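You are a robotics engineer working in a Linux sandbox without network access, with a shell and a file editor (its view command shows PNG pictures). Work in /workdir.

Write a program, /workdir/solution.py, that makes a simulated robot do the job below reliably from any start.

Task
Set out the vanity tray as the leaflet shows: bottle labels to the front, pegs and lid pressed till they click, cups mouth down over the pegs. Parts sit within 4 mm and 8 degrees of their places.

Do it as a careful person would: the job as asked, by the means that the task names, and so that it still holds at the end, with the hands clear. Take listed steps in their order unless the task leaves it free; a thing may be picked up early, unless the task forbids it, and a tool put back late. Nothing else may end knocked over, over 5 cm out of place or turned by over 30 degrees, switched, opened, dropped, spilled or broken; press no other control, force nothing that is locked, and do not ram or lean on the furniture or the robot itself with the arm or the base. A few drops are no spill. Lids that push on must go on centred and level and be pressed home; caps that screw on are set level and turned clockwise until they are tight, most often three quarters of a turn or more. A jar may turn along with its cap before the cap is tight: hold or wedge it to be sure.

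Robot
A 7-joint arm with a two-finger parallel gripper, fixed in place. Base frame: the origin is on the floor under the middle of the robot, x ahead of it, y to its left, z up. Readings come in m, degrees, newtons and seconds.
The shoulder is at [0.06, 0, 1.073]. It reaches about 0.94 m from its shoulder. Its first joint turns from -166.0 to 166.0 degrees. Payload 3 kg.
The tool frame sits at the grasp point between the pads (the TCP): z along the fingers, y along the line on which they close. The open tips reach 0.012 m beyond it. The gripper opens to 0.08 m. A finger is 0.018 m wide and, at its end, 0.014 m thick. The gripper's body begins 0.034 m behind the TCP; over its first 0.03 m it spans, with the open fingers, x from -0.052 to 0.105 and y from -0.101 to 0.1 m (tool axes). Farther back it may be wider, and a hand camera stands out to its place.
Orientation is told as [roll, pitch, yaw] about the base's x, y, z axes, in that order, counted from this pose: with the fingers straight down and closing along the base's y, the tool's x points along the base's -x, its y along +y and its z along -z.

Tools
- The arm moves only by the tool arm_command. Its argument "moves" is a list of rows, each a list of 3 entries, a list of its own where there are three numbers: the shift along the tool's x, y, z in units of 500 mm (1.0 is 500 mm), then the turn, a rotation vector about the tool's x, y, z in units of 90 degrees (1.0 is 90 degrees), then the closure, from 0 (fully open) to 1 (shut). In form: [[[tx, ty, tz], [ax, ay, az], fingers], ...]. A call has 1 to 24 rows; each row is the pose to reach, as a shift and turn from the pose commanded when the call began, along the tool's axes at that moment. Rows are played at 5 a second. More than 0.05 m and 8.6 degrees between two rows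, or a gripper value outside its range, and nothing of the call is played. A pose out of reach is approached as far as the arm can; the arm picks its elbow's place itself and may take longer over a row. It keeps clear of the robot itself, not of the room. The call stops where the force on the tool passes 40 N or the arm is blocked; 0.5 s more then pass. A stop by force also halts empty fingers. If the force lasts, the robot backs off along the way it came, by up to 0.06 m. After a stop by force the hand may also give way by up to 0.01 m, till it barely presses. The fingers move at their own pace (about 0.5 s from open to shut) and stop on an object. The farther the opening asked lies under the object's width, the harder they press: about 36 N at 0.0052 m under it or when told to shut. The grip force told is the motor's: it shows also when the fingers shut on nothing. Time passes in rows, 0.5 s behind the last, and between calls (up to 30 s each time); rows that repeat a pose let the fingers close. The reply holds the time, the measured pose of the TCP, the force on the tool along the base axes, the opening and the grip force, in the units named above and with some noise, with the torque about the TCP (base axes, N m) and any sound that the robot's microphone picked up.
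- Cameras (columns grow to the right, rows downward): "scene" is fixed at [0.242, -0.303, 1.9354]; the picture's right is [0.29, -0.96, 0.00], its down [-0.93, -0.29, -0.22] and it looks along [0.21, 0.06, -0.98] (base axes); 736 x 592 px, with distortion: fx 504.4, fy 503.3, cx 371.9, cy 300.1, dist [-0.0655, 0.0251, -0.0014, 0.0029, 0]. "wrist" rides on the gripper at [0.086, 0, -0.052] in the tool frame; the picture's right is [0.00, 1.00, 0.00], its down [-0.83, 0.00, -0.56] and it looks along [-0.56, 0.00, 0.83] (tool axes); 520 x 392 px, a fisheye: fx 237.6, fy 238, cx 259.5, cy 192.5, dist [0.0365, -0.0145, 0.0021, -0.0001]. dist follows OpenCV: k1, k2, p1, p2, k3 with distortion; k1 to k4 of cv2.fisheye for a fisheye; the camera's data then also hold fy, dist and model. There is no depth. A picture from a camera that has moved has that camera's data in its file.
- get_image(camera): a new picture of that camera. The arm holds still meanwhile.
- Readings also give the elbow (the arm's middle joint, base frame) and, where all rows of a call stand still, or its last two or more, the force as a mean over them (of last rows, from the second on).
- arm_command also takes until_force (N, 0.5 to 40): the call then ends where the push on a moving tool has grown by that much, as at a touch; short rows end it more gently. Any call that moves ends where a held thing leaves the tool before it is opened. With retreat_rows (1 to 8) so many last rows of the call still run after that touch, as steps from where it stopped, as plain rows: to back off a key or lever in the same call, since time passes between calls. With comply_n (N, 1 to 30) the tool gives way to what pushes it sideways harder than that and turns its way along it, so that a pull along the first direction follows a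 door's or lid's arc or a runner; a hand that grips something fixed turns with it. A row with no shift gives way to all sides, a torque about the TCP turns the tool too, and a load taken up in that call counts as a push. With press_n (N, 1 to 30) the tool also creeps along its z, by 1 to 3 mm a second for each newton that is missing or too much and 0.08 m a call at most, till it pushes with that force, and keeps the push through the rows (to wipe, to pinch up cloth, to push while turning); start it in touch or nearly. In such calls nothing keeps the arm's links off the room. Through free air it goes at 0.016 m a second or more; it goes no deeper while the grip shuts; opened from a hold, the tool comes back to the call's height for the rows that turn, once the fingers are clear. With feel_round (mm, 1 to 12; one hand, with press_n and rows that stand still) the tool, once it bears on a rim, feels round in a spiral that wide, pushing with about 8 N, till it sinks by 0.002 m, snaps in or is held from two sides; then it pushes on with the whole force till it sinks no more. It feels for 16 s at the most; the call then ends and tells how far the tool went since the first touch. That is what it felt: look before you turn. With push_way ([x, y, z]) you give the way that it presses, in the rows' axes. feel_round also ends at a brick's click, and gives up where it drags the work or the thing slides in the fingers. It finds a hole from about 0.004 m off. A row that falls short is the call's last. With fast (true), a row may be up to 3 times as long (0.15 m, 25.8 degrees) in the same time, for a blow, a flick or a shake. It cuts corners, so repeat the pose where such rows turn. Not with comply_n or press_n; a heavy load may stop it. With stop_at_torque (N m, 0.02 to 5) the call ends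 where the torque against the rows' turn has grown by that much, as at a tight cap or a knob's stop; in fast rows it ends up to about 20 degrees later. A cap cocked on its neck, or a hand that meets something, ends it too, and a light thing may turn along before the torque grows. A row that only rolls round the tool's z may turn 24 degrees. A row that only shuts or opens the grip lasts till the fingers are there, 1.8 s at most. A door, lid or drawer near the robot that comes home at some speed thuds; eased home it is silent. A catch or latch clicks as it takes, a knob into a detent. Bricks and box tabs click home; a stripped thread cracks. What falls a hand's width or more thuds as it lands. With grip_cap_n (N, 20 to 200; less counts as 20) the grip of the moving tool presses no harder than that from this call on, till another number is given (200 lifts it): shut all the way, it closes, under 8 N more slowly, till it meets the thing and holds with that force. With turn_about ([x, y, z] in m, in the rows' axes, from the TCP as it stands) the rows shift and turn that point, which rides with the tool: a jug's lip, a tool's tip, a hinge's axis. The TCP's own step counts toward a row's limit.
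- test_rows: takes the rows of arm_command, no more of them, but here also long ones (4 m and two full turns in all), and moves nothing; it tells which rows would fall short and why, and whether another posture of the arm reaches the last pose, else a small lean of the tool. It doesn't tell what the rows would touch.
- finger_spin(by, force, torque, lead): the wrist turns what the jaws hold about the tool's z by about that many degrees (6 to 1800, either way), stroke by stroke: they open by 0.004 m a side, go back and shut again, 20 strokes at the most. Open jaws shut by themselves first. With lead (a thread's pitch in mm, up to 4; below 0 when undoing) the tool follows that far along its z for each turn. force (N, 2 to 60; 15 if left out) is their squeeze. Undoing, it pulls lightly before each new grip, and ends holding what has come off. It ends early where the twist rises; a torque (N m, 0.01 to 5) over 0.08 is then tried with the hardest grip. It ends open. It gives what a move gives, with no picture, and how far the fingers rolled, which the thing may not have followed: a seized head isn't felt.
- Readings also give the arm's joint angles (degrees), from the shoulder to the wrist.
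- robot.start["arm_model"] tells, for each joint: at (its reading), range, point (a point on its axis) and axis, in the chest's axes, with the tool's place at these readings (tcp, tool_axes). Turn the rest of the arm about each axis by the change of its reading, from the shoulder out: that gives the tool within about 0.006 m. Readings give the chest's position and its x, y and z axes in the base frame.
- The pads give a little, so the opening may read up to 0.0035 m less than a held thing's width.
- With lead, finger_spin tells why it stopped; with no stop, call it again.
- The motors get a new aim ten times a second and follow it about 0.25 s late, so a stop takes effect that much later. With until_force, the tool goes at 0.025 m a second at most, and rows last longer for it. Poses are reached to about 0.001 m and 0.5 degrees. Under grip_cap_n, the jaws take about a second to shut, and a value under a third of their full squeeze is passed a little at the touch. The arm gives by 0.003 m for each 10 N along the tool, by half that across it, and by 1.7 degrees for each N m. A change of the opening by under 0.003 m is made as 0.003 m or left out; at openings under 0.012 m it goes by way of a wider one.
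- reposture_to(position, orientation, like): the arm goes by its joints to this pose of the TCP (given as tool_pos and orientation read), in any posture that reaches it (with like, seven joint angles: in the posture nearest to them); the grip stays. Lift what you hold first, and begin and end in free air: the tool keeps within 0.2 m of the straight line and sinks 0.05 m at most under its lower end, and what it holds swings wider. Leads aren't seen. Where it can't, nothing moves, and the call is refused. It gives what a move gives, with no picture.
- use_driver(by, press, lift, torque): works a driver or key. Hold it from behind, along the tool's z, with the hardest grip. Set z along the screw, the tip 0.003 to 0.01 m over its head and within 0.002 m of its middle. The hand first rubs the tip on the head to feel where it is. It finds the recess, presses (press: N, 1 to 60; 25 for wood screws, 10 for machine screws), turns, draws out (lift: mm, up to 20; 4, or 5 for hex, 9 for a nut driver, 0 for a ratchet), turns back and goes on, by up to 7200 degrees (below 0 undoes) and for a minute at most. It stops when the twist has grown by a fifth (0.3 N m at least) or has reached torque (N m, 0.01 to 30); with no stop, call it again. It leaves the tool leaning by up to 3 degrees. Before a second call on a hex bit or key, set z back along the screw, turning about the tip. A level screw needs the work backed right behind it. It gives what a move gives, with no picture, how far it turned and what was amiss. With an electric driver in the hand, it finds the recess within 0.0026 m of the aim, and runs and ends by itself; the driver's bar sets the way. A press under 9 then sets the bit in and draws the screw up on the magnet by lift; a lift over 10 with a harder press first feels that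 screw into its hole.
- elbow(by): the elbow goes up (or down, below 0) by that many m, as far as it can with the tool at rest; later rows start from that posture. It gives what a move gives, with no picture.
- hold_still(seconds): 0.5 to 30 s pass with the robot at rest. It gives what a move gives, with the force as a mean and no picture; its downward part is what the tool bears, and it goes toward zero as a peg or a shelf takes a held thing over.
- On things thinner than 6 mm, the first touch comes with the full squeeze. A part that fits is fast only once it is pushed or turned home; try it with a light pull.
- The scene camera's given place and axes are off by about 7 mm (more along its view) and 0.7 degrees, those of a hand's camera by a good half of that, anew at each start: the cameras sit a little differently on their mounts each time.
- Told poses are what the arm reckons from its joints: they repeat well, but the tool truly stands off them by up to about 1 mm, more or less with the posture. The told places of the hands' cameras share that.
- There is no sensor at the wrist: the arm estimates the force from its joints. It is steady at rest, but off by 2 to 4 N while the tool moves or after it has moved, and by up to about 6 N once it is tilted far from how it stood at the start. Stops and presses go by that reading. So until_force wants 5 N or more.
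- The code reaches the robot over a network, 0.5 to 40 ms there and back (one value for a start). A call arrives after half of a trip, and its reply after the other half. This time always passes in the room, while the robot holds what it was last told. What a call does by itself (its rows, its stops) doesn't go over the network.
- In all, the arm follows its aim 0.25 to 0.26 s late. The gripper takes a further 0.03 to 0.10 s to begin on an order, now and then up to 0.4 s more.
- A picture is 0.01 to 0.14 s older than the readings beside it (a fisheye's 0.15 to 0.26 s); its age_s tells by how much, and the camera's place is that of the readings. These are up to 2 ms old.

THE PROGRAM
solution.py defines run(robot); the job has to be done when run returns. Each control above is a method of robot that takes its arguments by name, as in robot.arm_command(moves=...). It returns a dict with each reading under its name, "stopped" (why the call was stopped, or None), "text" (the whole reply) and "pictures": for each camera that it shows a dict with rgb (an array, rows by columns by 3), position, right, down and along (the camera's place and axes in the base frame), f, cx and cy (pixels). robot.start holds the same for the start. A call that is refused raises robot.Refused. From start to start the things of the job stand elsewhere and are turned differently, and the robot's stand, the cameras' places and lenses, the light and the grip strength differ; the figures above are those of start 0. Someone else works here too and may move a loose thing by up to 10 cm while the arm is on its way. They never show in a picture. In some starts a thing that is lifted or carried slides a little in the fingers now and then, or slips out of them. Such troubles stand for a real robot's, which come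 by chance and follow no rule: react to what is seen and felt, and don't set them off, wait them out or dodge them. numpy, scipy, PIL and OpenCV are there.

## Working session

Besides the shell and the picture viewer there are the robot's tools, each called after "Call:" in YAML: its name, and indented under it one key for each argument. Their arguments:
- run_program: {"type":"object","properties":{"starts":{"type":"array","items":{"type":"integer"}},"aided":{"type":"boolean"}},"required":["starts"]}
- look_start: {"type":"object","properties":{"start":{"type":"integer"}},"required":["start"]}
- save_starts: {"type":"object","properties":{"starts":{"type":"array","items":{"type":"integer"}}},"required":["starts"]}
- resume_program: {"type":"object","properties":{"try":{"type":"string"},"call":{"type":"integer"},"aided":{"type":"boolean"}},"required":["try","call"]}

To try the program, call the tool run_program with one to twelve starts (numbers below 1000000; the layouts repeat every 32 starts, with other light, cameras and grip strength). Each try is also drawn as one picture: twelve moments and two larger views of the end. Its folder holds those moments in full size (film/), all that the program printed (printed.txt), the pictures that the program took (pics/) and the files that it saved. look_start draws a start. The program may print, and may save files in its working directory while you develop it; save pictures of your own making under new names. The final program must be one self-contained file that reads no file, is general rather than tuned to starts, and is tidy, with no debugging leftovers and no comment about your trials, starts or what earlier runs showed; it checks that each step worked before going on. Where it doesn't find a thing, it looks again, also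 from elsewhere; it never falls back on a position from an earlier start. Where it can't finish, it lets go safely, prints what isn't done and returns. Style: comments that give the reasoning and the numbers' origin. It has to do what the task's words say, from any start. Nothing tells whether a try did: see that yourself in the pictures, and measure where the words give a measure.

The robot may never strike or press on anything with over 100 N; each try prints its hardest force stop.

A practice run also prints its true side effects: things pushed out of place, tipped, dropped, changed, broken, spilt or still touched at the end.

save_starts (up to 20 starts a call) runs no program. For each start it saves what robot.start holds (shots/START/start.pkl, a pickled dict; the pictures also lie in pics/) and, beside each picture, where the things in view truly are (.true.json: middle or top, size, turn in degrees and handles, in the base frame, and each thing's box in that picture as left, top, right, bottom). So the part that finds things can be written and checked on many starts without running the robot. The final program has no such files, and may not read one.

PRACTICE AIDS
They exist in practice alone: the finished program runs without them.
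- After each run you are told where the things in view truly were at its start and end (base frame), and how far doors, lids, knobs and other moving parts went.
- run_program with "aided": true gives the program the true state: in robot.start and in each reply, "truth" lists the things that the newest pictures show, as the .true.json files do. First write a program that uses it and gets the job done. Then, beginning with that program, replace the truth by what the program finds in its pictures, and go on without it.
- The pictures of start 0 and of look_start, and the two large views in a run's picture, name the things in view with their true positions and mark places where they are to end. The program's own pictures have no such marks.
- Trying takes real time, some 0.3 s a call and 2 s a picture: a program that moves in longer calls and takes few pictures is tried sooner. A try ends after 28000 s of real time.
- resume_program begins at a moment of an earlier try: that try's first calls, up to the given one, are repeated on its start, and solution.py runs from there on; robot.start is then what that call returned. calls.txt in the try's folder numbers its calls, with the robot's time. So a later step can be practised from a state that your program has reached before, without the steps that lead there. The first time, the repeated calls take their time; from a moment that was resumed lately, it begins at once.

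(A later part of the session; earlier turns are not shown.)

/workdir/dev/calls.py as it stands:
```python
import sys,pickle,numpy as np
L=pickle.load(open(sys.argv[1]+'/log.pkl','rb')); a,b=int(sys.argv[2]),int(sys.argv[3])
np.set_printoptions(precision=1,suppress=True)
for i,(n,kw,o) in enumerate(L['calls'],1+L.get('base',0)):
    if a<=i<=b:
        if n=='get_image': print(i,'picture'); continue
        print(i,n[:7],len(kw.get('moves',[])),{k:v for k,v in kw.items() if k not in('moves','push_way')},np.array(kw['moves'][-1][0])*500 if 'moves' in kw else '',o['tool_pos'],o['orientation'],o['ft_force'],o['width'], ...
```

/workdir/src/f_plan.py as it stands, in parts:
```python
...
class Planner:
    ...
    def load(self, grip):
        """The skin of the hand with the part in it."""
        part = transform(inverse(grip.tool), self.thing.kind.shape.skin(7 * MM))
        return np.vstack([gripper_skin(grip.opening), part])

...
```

```bash
cd /workdir; cat runs/011_start0/notes.txt | cut -c1-170 | head -120
```

```text
right peg seat cost 0.8 width 16 angles [-90.  16.   0.] call 56
  hover right peg rating 0.61 shift [ 1.   0.  -0.1] 0.0
  grip short 0.4 width 14.8 of 16 force 36.1
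  closed support 0.84 n 25 [ 0.5 -0.2  0. ] [ 0.   0.1 -0. ]
  gauge support 0.81 n 34 [-0.3  0.  -0.6] [ 0.1  0.5 -0. ] foot [0.1 0.3 0.7]
  host 0.72 [ 0.1 -0.4  0.2]
  gauge support 0.88 n 32 [ 0.1 -0.   0. ] [ 0.   0.4 -0. ] foot [ 0.2  0.5 -0. ]
  host 0.59 [-0.1  0.1  0.1]
   miss [ 0.2 -0.3 -9. ] 0.3
   miss [ 0.3 -0.3 -7.8] 0.3
   miss [ 0.2 -0.4 -7.9] 0.3
   touch stopped in row 4: the force on the tool changed by as much as was asked; the commanded pose now lies on the row's line, as far along as the tool got 8.5 [-1.8, -
  lowered [-0.7  1.  -5.1] of 6 [-0.3, -3.1, 2.6]
   HEARD snap call 72
  pressed snap [-1.6  1.2  2.2] [-5.9, 1.0, 22.8] [-5.41, 0.81, 19.56]
  check support 0.90 n 40 [ 0.9 -0.8 -0.2] [0.6 0.6 0. ]
left cup seat cost 0.8 width 56 angles [15. 16.  0.] call 75
  hover left cup rating 0.50 shift [ 1.8 -0.   0.2] 0.0
   STOPPED stopped in row 2: the held thing left the tool; the commanded pose is now the measured one call 79
  grip short 0.2 width 50.2 of 56 force 5.0
  closed support 0.43 n 103 [-0.8 -0.5  0.1] [ 0.  -0.1  0. ]
  gauge support 0.23 n 107 [-1.7 -0.1  0.7] [ 0.1 -2.9 -0. ] foot [ 1.3 -5.8 -0.1]
  host 0.87 [-0.5  0.7 -0. ]
  gauge support 0.15 n 106 [-0.4 -0.1 -1. ] [-0. -3.  0.] foot [ 1.  -4.3  1.3]
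  host 0.67 [-0.3 -0.1  0. ]
   miss [  0.1  -0.4 -13.8] 0.3
   miss [ -0.2  -0.3 -11.8] 0.2
   miss [ -0.2  -0.3 -11.9] 0.2
  lowered [-0.  -0.4  2.6] of 10 [0.2, -2.4, 1.6]
  check support 0.17 n 132 [0.4 0.2 1.1] [-0.9 -0.   0. ]
right cup seat cost 0.0 width 56 angles [ 0. -0.  0.] call 92
  hover right cup rating 0.52 shift [ 1.1 -0.8  0.1] 0.0
   STOPPED stopped in row 2: the held thing left the tool; the commanded pose is now the measured one call 96
  grip short 0.1 width 51.0 of 56 force 2.7
  closed support 0.44 n 102 [-0.1 -0.4  0.1] [-0.1 -0.1  0. ]
  gauge support 0.54 n 102 [-0.2  0.4 -0.1] [ 0.7 -1.7  0. ] foot [-0.5 -2.5  0.2]
  host 0.92 [ 0.1 -0.3 -0.1]
  gauge support 0.62 n 90 [-0.4  0.4  0.3] [ 0.2  0.  -0. ] foot [ 0.1 -0.4 -0.3]
  host 0.76 [ 1.1 -0.4 -0. ]
   miss [  1.    0.2 -13.7] 0.3
   miss [ -0.6   0.2 -12.6] 0.3
   miss [ -0.5   0.3 -11.4] 0.3
  lowered [-1.  -0.2  1.4] of 10 [-1.1, -0.4, 3.2]
  check support 0.71 n 121 [1.  3.7 2.4] [-0.9  1.  -0. ]
jar seat cost 2.7 width 48 angles [-165.  -32.    0.] call 109
  hover jar rating 0.54 shift [-1.1  0.6  0.2] 0.0
  grip short 0.1 width 47.0 of 48 force 36.0
  closed support 0.56 n 88 [-0.4  0.1  0.1] [-0.1 -0.1  0. ]
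  gauge support 0.69 n 89 [ 0.8  0.2 -0.9] [-0.2  0.3 -0.1] foot [-0.3 -0.6  1.2]
  host 0.82 [-2.4  0.9  0. ]
  gauge support 0.80 n 88 [ 0.3  0.1 -0.2] [-0.  -0.1 -0. ] foot [-0.1 -0.1  0.4]
  host 0.81 [ 0.1 -0.1  0. ]
   miss [  0.1   0.  -13.7] 0.4
   touch stopped in row 6: the force on the tool changed by as much as was asked; the commanded pose now lies on the row's line, as far along as the tool got 4.2 [-1.0, -
  lowered [-1.   0.1 -1.2] of 10 [-1.2, -2.2, 1.7]
  check support 0.75 n 83 [ 0.9 -0.3  1.7] [-0.1  0.1 -0. ]
lid seat cost 0.0 width 16 angles [165.  -0.   0.] call 125
  hover lid rating 0.25 shift [-0.4  1.   0.1] 0.0
  grip short -0.4 width 15.1 of 16 force 36.0
  closed support 0.71 n 46 [-0.9 -0.1 -0. ] [ 0. -0. -0.]
  gauge support 0.61 n 47 [ 0.1  0.  -1.3] [-0.1  1.4  0. ] foot [-0.2 -0.6  1.3]
  host 0.22 [-0.   0.6  0. ]
  gauge support 0.64 n 47 [ 0.3 -0.  -0.2] [-0.1  0.4 -0. ] foot [-0.1 -0.4  0.2]
  host 0.17 [ 0.1 -0.2  0. ]
   miss [-0.5 -0.4 -9.6] 0.2
   miss [-0.2  0.7 -7.9] 0.2
   miss [-0.  -0.4 -8. ] 0.2
   touch stopped in row 4: the force on the tool changed by as much as was asked; the commanded pose now lies on the row's line, as far along as the tool got 5.6 [-1.6, -
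  lowered [-0.5  0.6 -2.6] of 6 [-1.9, -1.2, 2.2]
   HEARD snap call 141
  pressed snap [-1.1  0.9 -1. ] [-9.6, 2.1, 24.0] [-8.92, 2.07, 22.26]
  check support 0.77 n 76 [ 0.2 -0.6  0.8] [ 0.8 -0.6 -0. ]
caddy seat cost 1.5 width 58 angles [  0. -24.   0.] call 144
  hover caddy rating 0.41 shift [-0.3  0.6  0.6] 0.2
  grip short 0.2 width 57.7 of 58 force 35.6
  closed support 0.59 n 239 [-0.4  0.2  0.5] [ 0.1 -0.1  0. ]
  gauge support 0.67 n 239 [ 0.5 -0.1 -0.6] [-0.5 -0.  -0. ] foot [0.4 0.2 0.8]
  host 0.76 [ 1.1 -0.7  0.1]
  gauge support 0.63 n 238 [ 0.1  0.  -0.1] [-0.2 -0.  -0.1] foot [ 0.3 -0.   0.1]
  host 0.81 [ 0.5  0.3 -0.2]
   miss [  0.6   0.2 -14.3] 0.1
   miss [ -0.3   0.  -11.8] 0.1
   touch stopped in row 5: the force on the tool changed by as much as was asked; the commanded pose now lies on the row's line, as far along as the tool got 4.9 [-1.0, -
  lowered [-0.5 -0.2 -1.9] of 10 [-0.7, -1.5, 1.2]
  check support 0.80 n 298 [-0.1 -0.8  2.1] [-0.7  0.1 -0.2]
yellow carton seat cost 0.4 width 16 angles [180.  -8.   0.] call 160
  hover yellow carton rating 0.86 shift [-1.2  1.1 -0. ] -0.2
  grip short 0.1 width 15.4 of 16 force 17.4
  closed support 0.80 n 86 [-0.5  0.1 -0.1] [-0.1 -0.2  0.1]
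  gauge support 0.93 n 87 [-0.6  0.2  0.8] [-0.1  0.8  0. ] foot [-0.3 -0.8 -0.9]
  host 0.42 [-0.9  1.1  0.1]
  gauge support 0.92 n 86 [-0.3  0.   0.3] [-0.   0.1 -0.1] foot [-0.1  0.1 -0.3]
  host 0.46 [ 0.1 -0.5  0.2]
   miss [ -0.9  -0.1 -61.7] 0.3
   miss [  0.7   0.1 -60.1] 0.3
   miss [ -0.2  -0.4 -59.9] 0.3
   touch stopped in row 17: the force on the tool changed by as much as was asked; the commanded pose now lies on the row's line, as far along as the tool got 4.6 [-1.5, 
   touch stopped in row 3: the force on the tool changed by as much as was asked; the commanded pose now lies on the row's line, as far along as the tool got 3.4 [-1.5, -
  lowered [-0.3 -0.8 -0.1] of 58 [-0.4, -0.8, 0.9]
  check support 1.00 n 65 [-0.3  0.4  0.8] [-1.   0.7 -0.1]
pink carton seat cost 1.2 width 16 angles [180.  16.   0.] call 181
  hover pink carton rating 0.71 shift [-0.9  1.2  0. ] -0.4
  grip short 0.6 width 15.4 of 16 force 16.9
  closed support 0.70 n 79 [-0.4  0.7  0.1] [-0.1 -0.5 -0.4]
  gauge support 0.92 n 80 [ 0.5 -0.   0. ] [ 0.1  0.9 -0. ] foot [ 0.2 -2.  -0.2]
  host 0.30 [ 0.2 -1.1 -0. ]
  gauge support 0.88 n 80 [ 0.1 -0.  -0. ] [-0. -0.  0.] foot [-0. -0.  0.]
  host 0.30 [ 0.4 -0.4  0.1]
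   miss [  0.1   0.2 -60.9] 0.3
   touch stopped in row 17: the force on the tool changed by as much as was asked; the commanded pose now lies on the row's line, as far along as the tool got 4.5 [-0.9, 
  lowered [-0.1 -0.7 -1.4] of 58 [-0.8, -0.9, -0.4]
  check support 0.97 n 65 [-0.8  0.6  1.8] [ 0.2  0.8 -0.5]
orange kit seat cost 0.0 width 17 angles [ 0. -0.  0.] call 196
  hover orange kit rating 0.83 shift [0.3 0.4 0. ] -0.2
  grip short 0.2 width 16.5 of 17 force 18.2
  closed support 0.99 n 68 [0.3 0.5 0. ] [-0.2  0.3  0.5]
  gauge support 0.91 n 86 [-0.3  0.   0.1] [-0.1  0.3  0.1] foot [ 0.2  0.6 -0.1]
  host 0.08 [1.  0.2 0. ]
  gauge support 0.88 n 86 [-0.3 -0.   0.2] [-0.   0.   0.1] foot [ 0.1 -0.3 -0.2]
  host 0.12 [-0.1  0.   0. ]
```

View /workdir/start0/pics/000_scene.png

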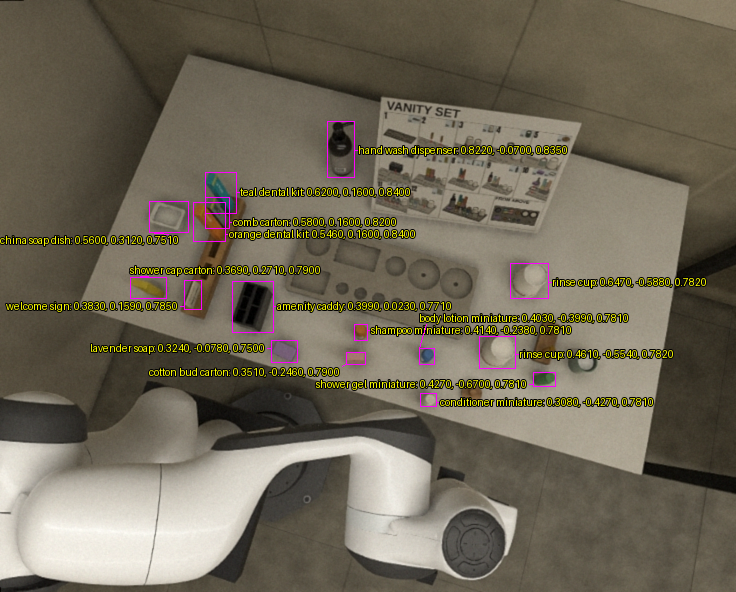

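```bash
cd /workdir && cat runs/011_start0/notes.txt | cut -c1-130 | sed -n 120,300p | grep -v "touch stopped" | grep -v "   miss"
```

```text
  host 0.12 [-0.1  0.   0. ]
  lowered [-0.5  0.4 -0.3] of 58 [-0.4, -1.5, 5.0]
  check support 0.91 n 70 [-0.7  0.1  0.7] [0.7 0.2 0.6]
comb seat cost 4.3 width 13 angles [ 0. 24.  0.] call 213
  hover comb rating 0.78 shift [0.7 0.7 0.1] 2.8
  grip short 0.2 width 12.5 of 13 force 18.3
  closed support 0.91 n 53 [-0.1  0.2  0. ] [-0.2 -0.1 -0.1]
  gauge support 0.86 n 73 [-0.4 -0.  -0.5] [-0.   0.7  0.1] foot [0.1 1.7 0.6]
  host 0.12 [-0.9 -0.3 -0.1]
  gauge support 0.89 n 72 [ 0.1 -0.1 -0.1] [-0.1 -0.1 -0. ] foot [ 0.2 -0.1  0.1]
  host 0.08 [-0.1 -0.2 -0.1]
  lowered [-0.1  0.3 -1.6] of 58 [-1.1, -0.6, 2.9]
  check support 0.74 n 64 [ 0.3 -0.   1.3] [ 0.9 -0.4  1. ]
teal kit seat cost 0.0 width 17 angles [ 0. -0.  0.] call 231
  hover teal kit rating 0.78 shift [ 0.2  0.1 -0. ] -0.3
  grip short -0.7 width 16.5 of 17 force 17.5
  closed support 0.99 n 69 [ 0.4  0.3 -0. ] [-0.2  0.4  0.3]
  gauge support 0.91 n 79 [-0.5  0.   0.2] [0.  0.3 0.2] foot [-0.1  0.4 -0.2]
  host 0.14 [-0.1  0.4 -0. ]
  gauge support 0.92 n 79 [-0.1 -0.1  0.2] [-0.1  0.2 -0.1] foot [ 0.1  0.5 -0.2]
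  host 0.20 [-0.  -0.4 -0. ]
  lowered [-0.7 -0.3 -1.4] of 58 [-0.6, -2.5, 0.4]
  check support 0.93 n 70 [-0.3  0.3  1.6] [ 1.  -0.2 -0.8]
dispenser seat cost 0.3 width 23.4 angles [-90.  -0.   0.] call 249
  hover dispenser rating 0.42 shift [-0.1  0.8 -0. ] 1.1
  grip short 0.1 width 23.5 of 23.4 force 35.7
  closed support 0.55 n 181 [0.4 0.2 0.1] [0.2 0.2 0.2]
  gauge support 0.57 n 178 [-0.7 -0.1 -0.8] [0.2 1.4 0.3] foot [4.  0.8 0.8]
  host 0.88 [ 1.  -0.1  0.1]
  gauge support 0.53 n 178 [-0.2 -0.2 -0.1] [-0.3  0.7  0.7] foot [ 2.1 -0.8  0.1]
  host 0.87 [-1.2  0.7  0.1]
  lowered [-0.7  0.7 -9.5] of 10 [0.2, -0.8, -2.8]
  felt  None [-1.1  1.1 -9.1]
  check support 0.15 n 172 [0.  0.4 0.1] [-0.2  0.2  0.4]
dish seat cost 0.6 width 9 angles [-90.   8.   0.] call 269
  hover dish rating 0.62 shift [-1.8 -1.   0.1] -0.5
  grip short -0.0 width 9.3 of 9 force 35.7
  closed support 0.77 n 78 [ 0.3 -0.9  0.3] [-0.4 -0.4  0.5]
  gauge support 0.89 n 78 [-0.3  0.3  0.8] [ 1.6  1.  -0.6] foot [-0.4 -0.6 -1.9]
  host 0.92 [-0.9  0.6  0.1]
  gauge support 0.92 n 61 [ 0.  0. -0.] [0.1 0.2 0. ] foot [-0.1 -0.  -0. ]
  host 0.89 [ 0.  -0.1  0.3]
  lowered [-1.3  0.   0.7] of 10 [-1.0, -1.6, -0.7]
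  check support 1.00 n 63 [-0.9 -0.3  0.2] [ 0.1  0.1 -1. ]
soap seat cost 6.0 width 54 angles [-90.  24.   0.] call 288
  hover soap rating 0.00 shift [-0.1  0.8  0. ] -0.5
   relocate soap 0.5066372 [ 53.5 -82.9  -0.1]
soap seat cost 6.9 width 54 angles [-90.  16.   0.] call 295
  hover soap rating 0.26 shift [2.7 2.4 0.1] -1.2
  grip short -0.4 width 53.1 of 54 force 36.4
  closed support 0.56 n 68 [0.5 1.3 0.1] [-0.4  0.1  0.9]
  gauge support 0.57 n 67 [-0.4  0.   0.6] [-0.   1.5 -0.2] foot [-0.1  0.  -0.5]
  host 0.52 [-0.2  0.4  0.4]
  gauge support 0.62 n 67 [-0.5 -0.1  0.4] [-0.3 -0.1  0.1] foot [ 0.7  0.  -0.3]
  host 0.38 [ 1.1 -0.7  0.1]
  lowered [-0.2  0.3  2.3] of 6 [1.1, -0.6, 0.4]
  check support 0.43 n 64 [-0.1 -0.8 -2.9] [ 0.1 -0.3 -0.4]
shampoo seat cost 0.7 width 20 angles [105.  -0.   0.] call 313
  hover shampoo rating 0.11 shift [0.6 0.9 0.1] 0.0
   relocate shampoo 0.295474 [0.4 0.7 0.1]
   relocate shampoo 0.38913885 [0.3 0.4 0.1]
shampoo seat cost 0.6 width 20 angles [90.  8.  0.] call 322
  hover shampoo rating 0.12 shift [-0.9  0.   0. ] 0.0
   relocate shampoo 0.30671597 [-0.9  0.1  0. ]
   relocate shampoo 0.42728555 [-0.8  0.   0. ]
shampoo seat cost 0.6 width 20 angles [90.  8.  0.] call 331
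  hover shampoo rating 0.14 shift [-0.4 -0.2 -0. ] 0.0
   relocate shampoo 0.33319718 [-0.3  0.2 -0.1]
   relocate shampoo 0.41920415 [-0.2  0.3 -0.1]
shampoo seat cost 0.6 width 20 angles [90.  8.  0.] call 340
  hover shampoo rating 0.17 shift [0.4 0.1 0.1] 0.0
   relocate shampoo 0.336553 [ 0.4 -0.3  0.2]
   relocate shampoo 0.4587657 [ 0.4 -0.3  0.2]
shampoo seat cost 0.6 width 20 angles [90.  8.  0.] call 349
  hover shampoo rating 0.17 shift [-0.2 -0.5 -0. ] 0.0
   relocate shampoo 0.34598604 [-0.1 -0.3 -0.1]
   relocate shampoo 0.4563729 [-0.1 -0.4 -0.1]
shampoo seat cost 0.6 width 20 angles [90.  8.  0.] call 358
  hover shampoo rating 0.18 shift [-0.4  0.8  0.1] 0.0
   relocate shampoo 0.35063303 [-0.4  0.5  0.2]
shampoo seat cost 0.6 width 20 angles [90.  8.  0.] call 363
  hover shampoo rating 0.19 shift [ 0.1 -0.2  0. ] 0.0
   relocate shampoo 0.35749185 [ 0.1 -0.4  0.1]
shampoo seat cost 0.6 width 20 angles [90.  8.  0.] call 369
  hover shampoo rating 0.13 shift [ 0.1  0.4 -0. ] 0.0
   relocate shampoo 0.33458608 [0.1 0.2 0.1]
   relocate shampoo 0.43467343 [0.2 0.1 0.1]
conditioner seat cost 0.0 width 20 angles [90. -0.  0.] call 379
  hover conditioner rating 0.57 shift [-0.2  0.6  0.1] 0.0
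conditioner seat cost 0.0 width 20 angles [90. -0.  0.] call 382
  hover conditioner rating 0.46 shift [-1.  -0.5  0.1] 0.0
conditioner seat cost 0.0 width 20 angles [90. -0.  0.] call 384
  hover conditioner rating 0.44 shift [2.8 0.6 0.1] 0.0
conditioner seat cost 0.3 width 20 angles [90. -8.  0.] call 387
  hover conditioner rating 0.34 shift [-1.7 -1.1  0.1] 0.0
  grip short -0.1 width 20.0 of 20 force 36.1
  closed support 0.50 n 74 [-0.1 -0.4  0. ] [ 0.1 -0.1 -0. ]
  gauge support 0.64 n 74 [ 0.6  0.1 -0.7] [0.2 0.1 0. ] foot [-0.7 -0.1  0.7]
  label 0
  host 0.88 [-0.4 -0.1 -0.1]
  gauge support 0.70 n 75 [ 0.6  0.1 -0.4] [-0.  -0.2 -0. ] foot [-0.2  0.1  0.5]
  label 2
  host 0.92 [ 0.2 -0.   0. ]
  lowered [-0.2  0.6 -0.9] of 10 [-0.7, -0.6, 1.2]
  check support 0.84 n 92 [-1.6 -0.2  3.4] [-0.1 -1.1 -0. ]
shower gel seat cost 2.5 width 20 angles [90. -0.  0.] call 403
  hover shower gel rating 0.29 shift [-0.5  0.5  0.1] 0.0
  grip short 0.0 width 20.0 of 20 force 36.1
  closed support 0.59 n 77 [-0.4 -0.1  0.1] [-0.3 -0.1  0. ]
  gauge support 0.52 n 77 [ 0.3  0.3 -0.5] [-0.3  0.1 -0. ] foot [-0.5  0.8  0.5]
  label 0
  host 0.82 [-0.9  0.6 -0.4]
  gauge support 0.72 n 77 [ 1.2 -0.2 -0.6] [ 0.3  1.9 -0. ] foot [-3.8 -0.6  0.6]
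  label -6
  host 0.81 [ 1.2 -0.4  0.1]
  lowered [ -0.3   0.3 -11.5] of 10 [-1.1, -0.4, 1.0]
  felt stopped in row 3: it sank and bears again, or is h None [ 2.2  1.1 -2.3]
  check support 0.74 n 89 [-0.8 -0.9  2.8] [ 0.2 -1.3 -0. ]
body lotion seat cost 2.5 width 20 angles [90. -0.  0.] call 422
  hover body lotion rating 0.50 shift [ 0.9 -0.7  0.1] 0.0
  grip short 0.0 width 20.0 of 20 force 36.1
  closed support 0.72 n 76 [ 0.3 -0.1  0.1] [ 0.2  0.3 -0. ]
  gauge support 0.57 n 73 [ 0.2 -0.2 -0.5] [0.  0.2 0. ] foot [-0.5 -0.3  0.5]
  label 2
  host 0.75 [-0.3  0.1 -0.1]
  gauge support 0.61 n 74 [ 0.3 -0.1  0. ] [-0.  -0.2  0. ] foot [-0. -0. -0.]
  label 0
  host 0.87 [ 0.1 -0.1 -0. ]
  lowered [-0.4 -0.6 -0.5] of 10 [-0.9, -1.2, 0.0]
  check support 0.79 n 90 [-1.2  0.4  2.5] [ 0. -1.  0.]
sign seat cost 1.5 width 3 angles [180.  24.   0.] call 440
  hover sign rating 0.71 shift [0.7 0.4 0. ] -0.3
  grip short 0.2 width 2.3 of 3 force 36.4
  closed support 0.77 n 48 [ 0.  -0.3  0. ] [ 0.2 -0.  -0.4]
  gauge support 0.92 n 102 [-0.5  0.6 -0.5] [-0.3 -0.1 -0.9] foot [-0.4  0.4  0.6]
  host 0.89 [-0.7 -1.3 -0.1]
  gauge support 0.94 n 102 [-0.2  0.3  0.4] [ 0.1 -0.7 -0.3] foot [ 0.   1.3 -0.2]
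  host 0.77 [0.5 0.  0. ]
  lowered [ 0.5 -0.  -0.7] of 10 [-0.8, 0.5, -0.4]
  check support 0.48 n 111 [0.6 0.  0. ] [-0.  -0.7  0.7]
```

```bash
cd /workdir && ls runs/011_start0 runs/012_start0; cat runs/012_start0/printed.txt | head -60; python3 dev/calls.py runs/011_start0 60 110 | cut -c1-220
```

```text
runs/011_start0:
calls.txt
film
film.png
log.pkl
notes.txt
pics
printed.txt
solution.py

runs/012_start0:
calls.txt
film
film.png
printed.txt
solution.py
[0.5954, -0.2668, 0.8231] [0.8, -2.3, -0.8]
still [0.5953, -0.2668, 0.8231] [0.8, -2.0, -0.5] 0.0151 None
still [0.5953, -0.2668, 0.8231] [0.8, -1.9, -0.5] 0.0151 None
up1 [0.5955, -0.2671, 0.8242] [0.1, -1.4, -1.0] 0.0151 None
open [0.5955, -0.2671, 0.8243] [-0.1, -1.2, 0.1] 0.0281 None
up1 [0.5952, -0.267, 0.8255] [-0.7, -0.2, -0.1] 0.0281 None
up5 [0.5951, -0.267, 0.8306] [-0.9, -1.7, -0.5] 0.0281 None
up10 [0.5954, -0.2669, 0.8405] [-0.9, -1.5, 0.8] 0.0281 None
up10 [0.5952, -0.2669, 0.8504] [-1.0, -1.1, -0.7] 0.0281 None
60 arm_com 2 {'grip_cap_n': 200} [0. 0. 0.] [0.5418, -0.6674, 0.8105] [-0.4, -16.2, -93.2] [-0.7, -0.4, 1.2] 0.0148 36.1  
61 picture
62 arm_com 12 {} [230.5  38.4 -89.6] [0.5939, -0.4241, 0.8315] [0.2, -15.8, -120.0] [-0.1, -2.0, -0.6] 0.0148 35.9  
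63 picture
64 arm_com 4 {} [ 5.8  0.1 19.7] [0.5945, -0.424, 0.811] [0.2, -16.5, -120.5] [-0.9, -0.8, 0.1] 0.0148 35.5  
65 picture
66 arm_com 2 {} [-0.2 -0.8  1.5] [0.5936, -0.4239, 0.8091] [-0.2, -16.9, -120.4] [-1.4, -2.0, 0.0] 0.0148 35.6  
67 arm_com 2 {} [0.1 0.3 1. ] [0.5934, -0.4239, 0.8079] [-0.1, -16.9, -120.4] [-0.8, -2.1, -0.4] 0.0148 36.0  
68 arm_com 2 {} [-0.1  0.4 -0.1] [0.5935, -0.4238, 0.808] [-0.1, -16.9, -120.4] [-0.7, -2.1, -0.3] 0.0148 35.9  
69 arm_com 2 {} [-0.3  0.4 -0. ] [0.5938, -0.4249, 0.8081] [-0.1, -16.9, -120.4] [-1.0, -2.2, -0.7] 0.0148 36.4  
70 arm_com 4 {'until_force': 6} [ 3.7 -0.4 10.4] [0.5944, -0.4253, 0.8056] [-0.1, -16.9, -120.4] [-1.8, -1.9, 1.5] 0.0148 36.0 stopped in row 4: the force on the tool changed by as much a 
71 arm_com 4 {'until_force': 6} [ 3.1 -1.1  8. ] [0.5944, -0.4252, 0.8052] [-0.1, -16.9, -120.4] [-0.3, -3.1, 2.6] 0.0148 35.8 stopped in row 3: the force on the tool changed by as much a 
72 arm_com 10 {'press_n': 25} [0. 0. 0.] [0.5951, -0.4254, 0.7979] [0.1, -16.8, -120.5] [-5.9, 1.0, 22.8] 0.0151 35.6  snap
73 arm_com 2 {} [0. 0. 0.] [0.5952, -0.4259, 0.7974] [-0.2, -16.9, -120.4] [-1.7, -1.0, 2.0] 0.0281 0.0  
74 arm_com 4 {} [-10.3  -0.1 -33.9] [0.5941, -0.4248, 0.8216] [-0.2, -16.9, -120.4] [-0.8, -2.1, 0.8] 0.0281 0.1  
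75 picture
76 arm_com 11 {} [-119.2  127.5    1.1] [0.6456, -0.5882, 0.8551] [0.0, -16.3, -75.2] [-2.6, -2.5, 0.3] 0.0699 0.0  
77 picture
78 arm_com 11 {'until_force': 8} [ 9.4  2.3 33.8] [0.6484, -0.5882, 0.8202] [0.0, -15.8, -75.2] [0.1, -2.2, 0.2] 0.0699 0.0  
79 arm_com 2 {'grip_cap_n': 200} [0. 0. 0.] [0.6484, -0.5882, 0.8204] [-0.1, -15.8, -75.2] [0.2, -2.0, 0.4] 0.0502 5.0 stopped in row 2: the held thing left the tool; the commande 
80 picture
81 arm_com 13 {} [ 218.4   12.  -145.4] [0.596, -0.3438, 0.9007] [-0.1, -15.8, -75.3] [-1.8, 0.4, 0.4] 0.0531 0.0  
82 picture
83 arm_com 7 {} [17.6  0.8 52.3] [0.5963, -0.3411, 0.8454] [-0.2, -13.0, -75.6] [-0.9, -1.7, -1.2] 0.0531 0.0  
84 picture
85 arm_com 2 {} [1.  0.1 2.3] [0.5966, -0.3404, 0.8433] [-0.4, -9.7, -75.0] [-0.6, -0.2, -0.3] 0.0531 0.1  
86 arm_com 2 {} [-0.1 -0.   1.9] [0.5967, -0.3405, 0.8413] [-0.3, -9.7, -75.0] [-0.6, -1.0, 0.5] 0.0531 0.2  
87 arm_com 2 {} [-0.3 -0.3 -0.1] [0.5967, -0.3405, 0.8414] [-0.3, -9.7, -75.0] [-0.6, -1.0, 0.4] 0.0531 0.0  
88 arm_com 2 {} [-0.3 -0.3 -0. ] [0.5961, -0.3419, 0.8413] [-0.3, -9.7, -75.0] [-1.1, -1.3, -0.3] 0.0531 0.1  
89 arm_com 5 {'until_force': 6} [ 3.4  0.8 14.5] [0.5967, -0.3404, 0.8269] [-0.4, -9.7, -75.0] [0.2, -2.4, 1.6] 0.0531 0.0  
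90 arm_com 2 {} [0. 0. 0.] [0.5967, -0.3404, 0.8269] [-0.4, -9.7, -75.0] [0.2, -2.4, 1.5] 0.0702 0.0  
91 arm_com 4 {} [ -6.   -0.2 -35.1] [0.5966, -0.3408, 0.8624] [-0.4, -9.7, -75.0] [-1.3, 0.1, 0.7] 0.0702 0.1  
92 picture
93 arm_com 12 {} [-166.9 -186.3   37.7] [0.46, -0.5538, 0.8536] [0.2, -0.1, -90.1] [-0.9, -1.7, 0.5] 0.0702 0.1  
94 picture
95 arm_com 11 {'until_force': 8} [-0.8  1.5 35.8] [0.4615, -0.5544, 0.8179] [0.2, -0.1, -90.1] [-0.3, -1.0, -0.2] 0.0702 0.0  
96 arm_com 2 {'grip_cap_n': 200} [0. 0. 0.] [0.4619, -0.5547, 0.8183] [0.0, 0.3, -90.1] [0.5, -0.2, 1.5] 0.051 2.7 stopped in row 2: the held thing left the tool; the commande 
97 picture
98 arm_com 12 {} [131.8 133.6 -79.9] [0.596, -0.4231, 0.8988] [0.0, 0.3, -90.1] [-1.0, -1.8, -0.6] 0.051 2.2  
99 picture
100 arm_com 7 {} [-1.1 -1.2 55.6] [0.5947, -0.4242, 0.843] [0.5, 2.0, -90.1] [-0.1, -2.4, 0.1] 0.051 2.1  
101 picture
102 arm_com 2 {} [0.2 0.4 1. ] [0.5945, -0.424, 0.8422] [0.5, 2.0, -90.1] [0.3, -0.7, 0.6] 0.051 2.5  
103 arm_com 2 {} [0.1 1.  1.7] [0.5961, -0.424, 0.8411] [0.5, 2.0, -90.1] [-0.2, 0.1, 0.0] 0.051 2.2  
104 arm_com 2 {} [ 0.2 -0.6  0.6] [0.596, -0.4241, 0.8399] [0.5, 2.0, -90.1] [-0.5, -0.1, -0.7] 0.051 2.0  
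105 arm_com 2 {} [ 0.3 -0.5 -0.6] [0.5949, -0.4233, 0.8409] [0.5, 2.0, -90.1] [0.1, -0.6, -0.9] 0.051 3.0  
106 arm_com 5 {'until_force': 6} [-1.   0.4 15.4] [0.5963, -0.4236, 0.8271] [0.6, 2.0, -90.1] [-1.1, -0.4, 3.2] 0.051 2.6  
107 arm_com 2 {} [0. 0. 0.] [0.5956, -0.4238, 0.825] [0.6, 2.0, -90.1] [-0.3, -0.8, 0.0] 0.0699 0.1  
108 arm_com 5 {} [  1.3   0.4 -38.6] [0.5957, -0.4238, 0.864] [0.5, 2.0, -90.1] [-0.3, -3.0, 0.0] 0.0699 0.0  
109 picture
110 arm_com 24 {} [ -85.9 -181.9   -3.9] [0.414, -0.5092, 0.8614] [0.0, 24.9, 60.0] [0.2, -3.3, 1.3] 0.06 0.0  
```

```bash
cd /workdir && cat dev/t13.py dev/t14.py | cut -c1-200 | head -40; python3 - <<'E'
import json,glob,numpy as np
for n in range(0,22):
    T=json.load(open(glob.glob(f'shots/{n}/pics/*scene*.true.json')[0] if glob.glob(f'shots/{n}/pics/*scene*.true.json') else glob.glob(f'shots/{n}/*scene*.true.json')[0]))
    th=T['things'] if isinstance(T,dict) else T
    d={t['name']:t for t in th}
    if n==0: print(th[0])
    try:
        s,k=d['welcome sign'],d['teal dental kit']
        v=np.subtract(k['centre'],s['centre'])
        print(n,s['yaw'],k['yaw'],round(np.degrees(np.arctan2(v[1],v[0]))),end=' | ')
    except KeyError: print(n,'-',end=' | ')
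E
```

```text
exec(open('/workdir/dev/common.py').read())
for n in map(int,sys.argv[1:]):
    L,V=load_run(SURVEYS[n],0,14); tr=truth_of(L); t0=time.time()
    N=[]; note=lambda *w:N.append(w)
    W=World(); W.tray.pose=L['tray']; W.counter=L['counter']; W.take_stock(V)
    bad=[]
    for th in W.things.values():
        if th.pose is None: bad.append(th.name+' MISSING'); continue
        e=truth_err(th,tr)
        if e and (np.linalg.norm(e[0][:2])>3.5 or abs(e[1])>5 or th.name=='conditioner') and 'peg' not in th.name: bad.append('%s %.0fmm %.0fdeg %.1f'%(th.name,np.linalg.norm(e[0][:2]),e[1],getattr(th
    print(n,'%.0fs'%(time.time()-t0),bad,'low:',[(w[1],float('%.2f'%w[2])) for w in N if w[2]<0.36])
    pickle.dump(({k:t.pose for k,t in W.things.items()},W.counter,L['start']),open(f'tmp/world{n}.pkl','wb'))
exec(open('/workdir/dev/common.py').read())
for n in map(int,sys.argv[1:]):
    poses,counter,start=pickle.load(open(f'tmp/world{n}.pkl','rb')); t0=time.time()
    W=World(); W.counter=counter; ch=Chain(start); out=[]
    tr=truth_of(pickle.load(open(SURVEYS[n]+'/log.pkl','rb')))
    for k,T in poses.items():
        th=W.things[k]; th.pose=T
        if th.kind is BOTTLE: th.pose=T@upright(0,0,0,-truth_err(th,tr)[1]*DEG)
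    W.extent=Delaunay([t.pose[:2,3] for t in W.things.values()])
    for th in W.things.values():
        if not th.seat: continue
        for k in range(5):
            m=next_move(ch,W,th)
            if m.grip is None: out.append('%s NONE'%th.name); th.pose=W.seat(th,0); break
            if m.spot is not None:
                out.append('[%s: %s aside %.1f t%.0f]'%(th.name,m.thing.name,m.cost,tool_angles(m.grip.tool)[1]/DEG)); m.thing.pose=m.spot; continue
            if m.cost>6.6 or k: out.append('%s %.1f t%.0f'%(th.name,m.cost,tool_angles(m.grip.tool)[1]/DEG))
            th.pose=W.seat(th,m.turn); break
        th.seated=True
    print(n,'%.0fs'%(time.time()-t0),'; '.join(out))
{'name': 'hand wash dispenser', 'centre': [0.822, -0.07, 0.835], 'size': [0.058, 0.066, 0.191], 'yaw': 38.0, 'tilt': 0, 'foot_top_z': [0.74, 0.931], 'box': [327, 121, 354, 177]}
0 0.0 0.0 0 | 1 47.0 47.0 48 | 2 45.0 45.0 45 | 3 0.0 0.0 0 | 4 57.0 57.0 58 | 5 42.0 42.0 42 | 6 45.0 45.0 45 | 7 44.0 44.0 44 | 8 45.0 45.0 45 | 9 45.0 45.0 45 | 10 46.0 46.0 46 | 11 36.0 36.0 36 | 12 49.0 49.0 49 | 13 45.0 45.0 45 | 14 45.0 45.0 45 | 15 50.0 50.0 50 | 16 45.0 45.0 46 | 17 -1.0 -1.0 0 | 18 45.0 45.0 46 | 19 47.0 47.0 47 | 20 47.0 47.0 48 | 21 45.0 45.0 46 | 
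```

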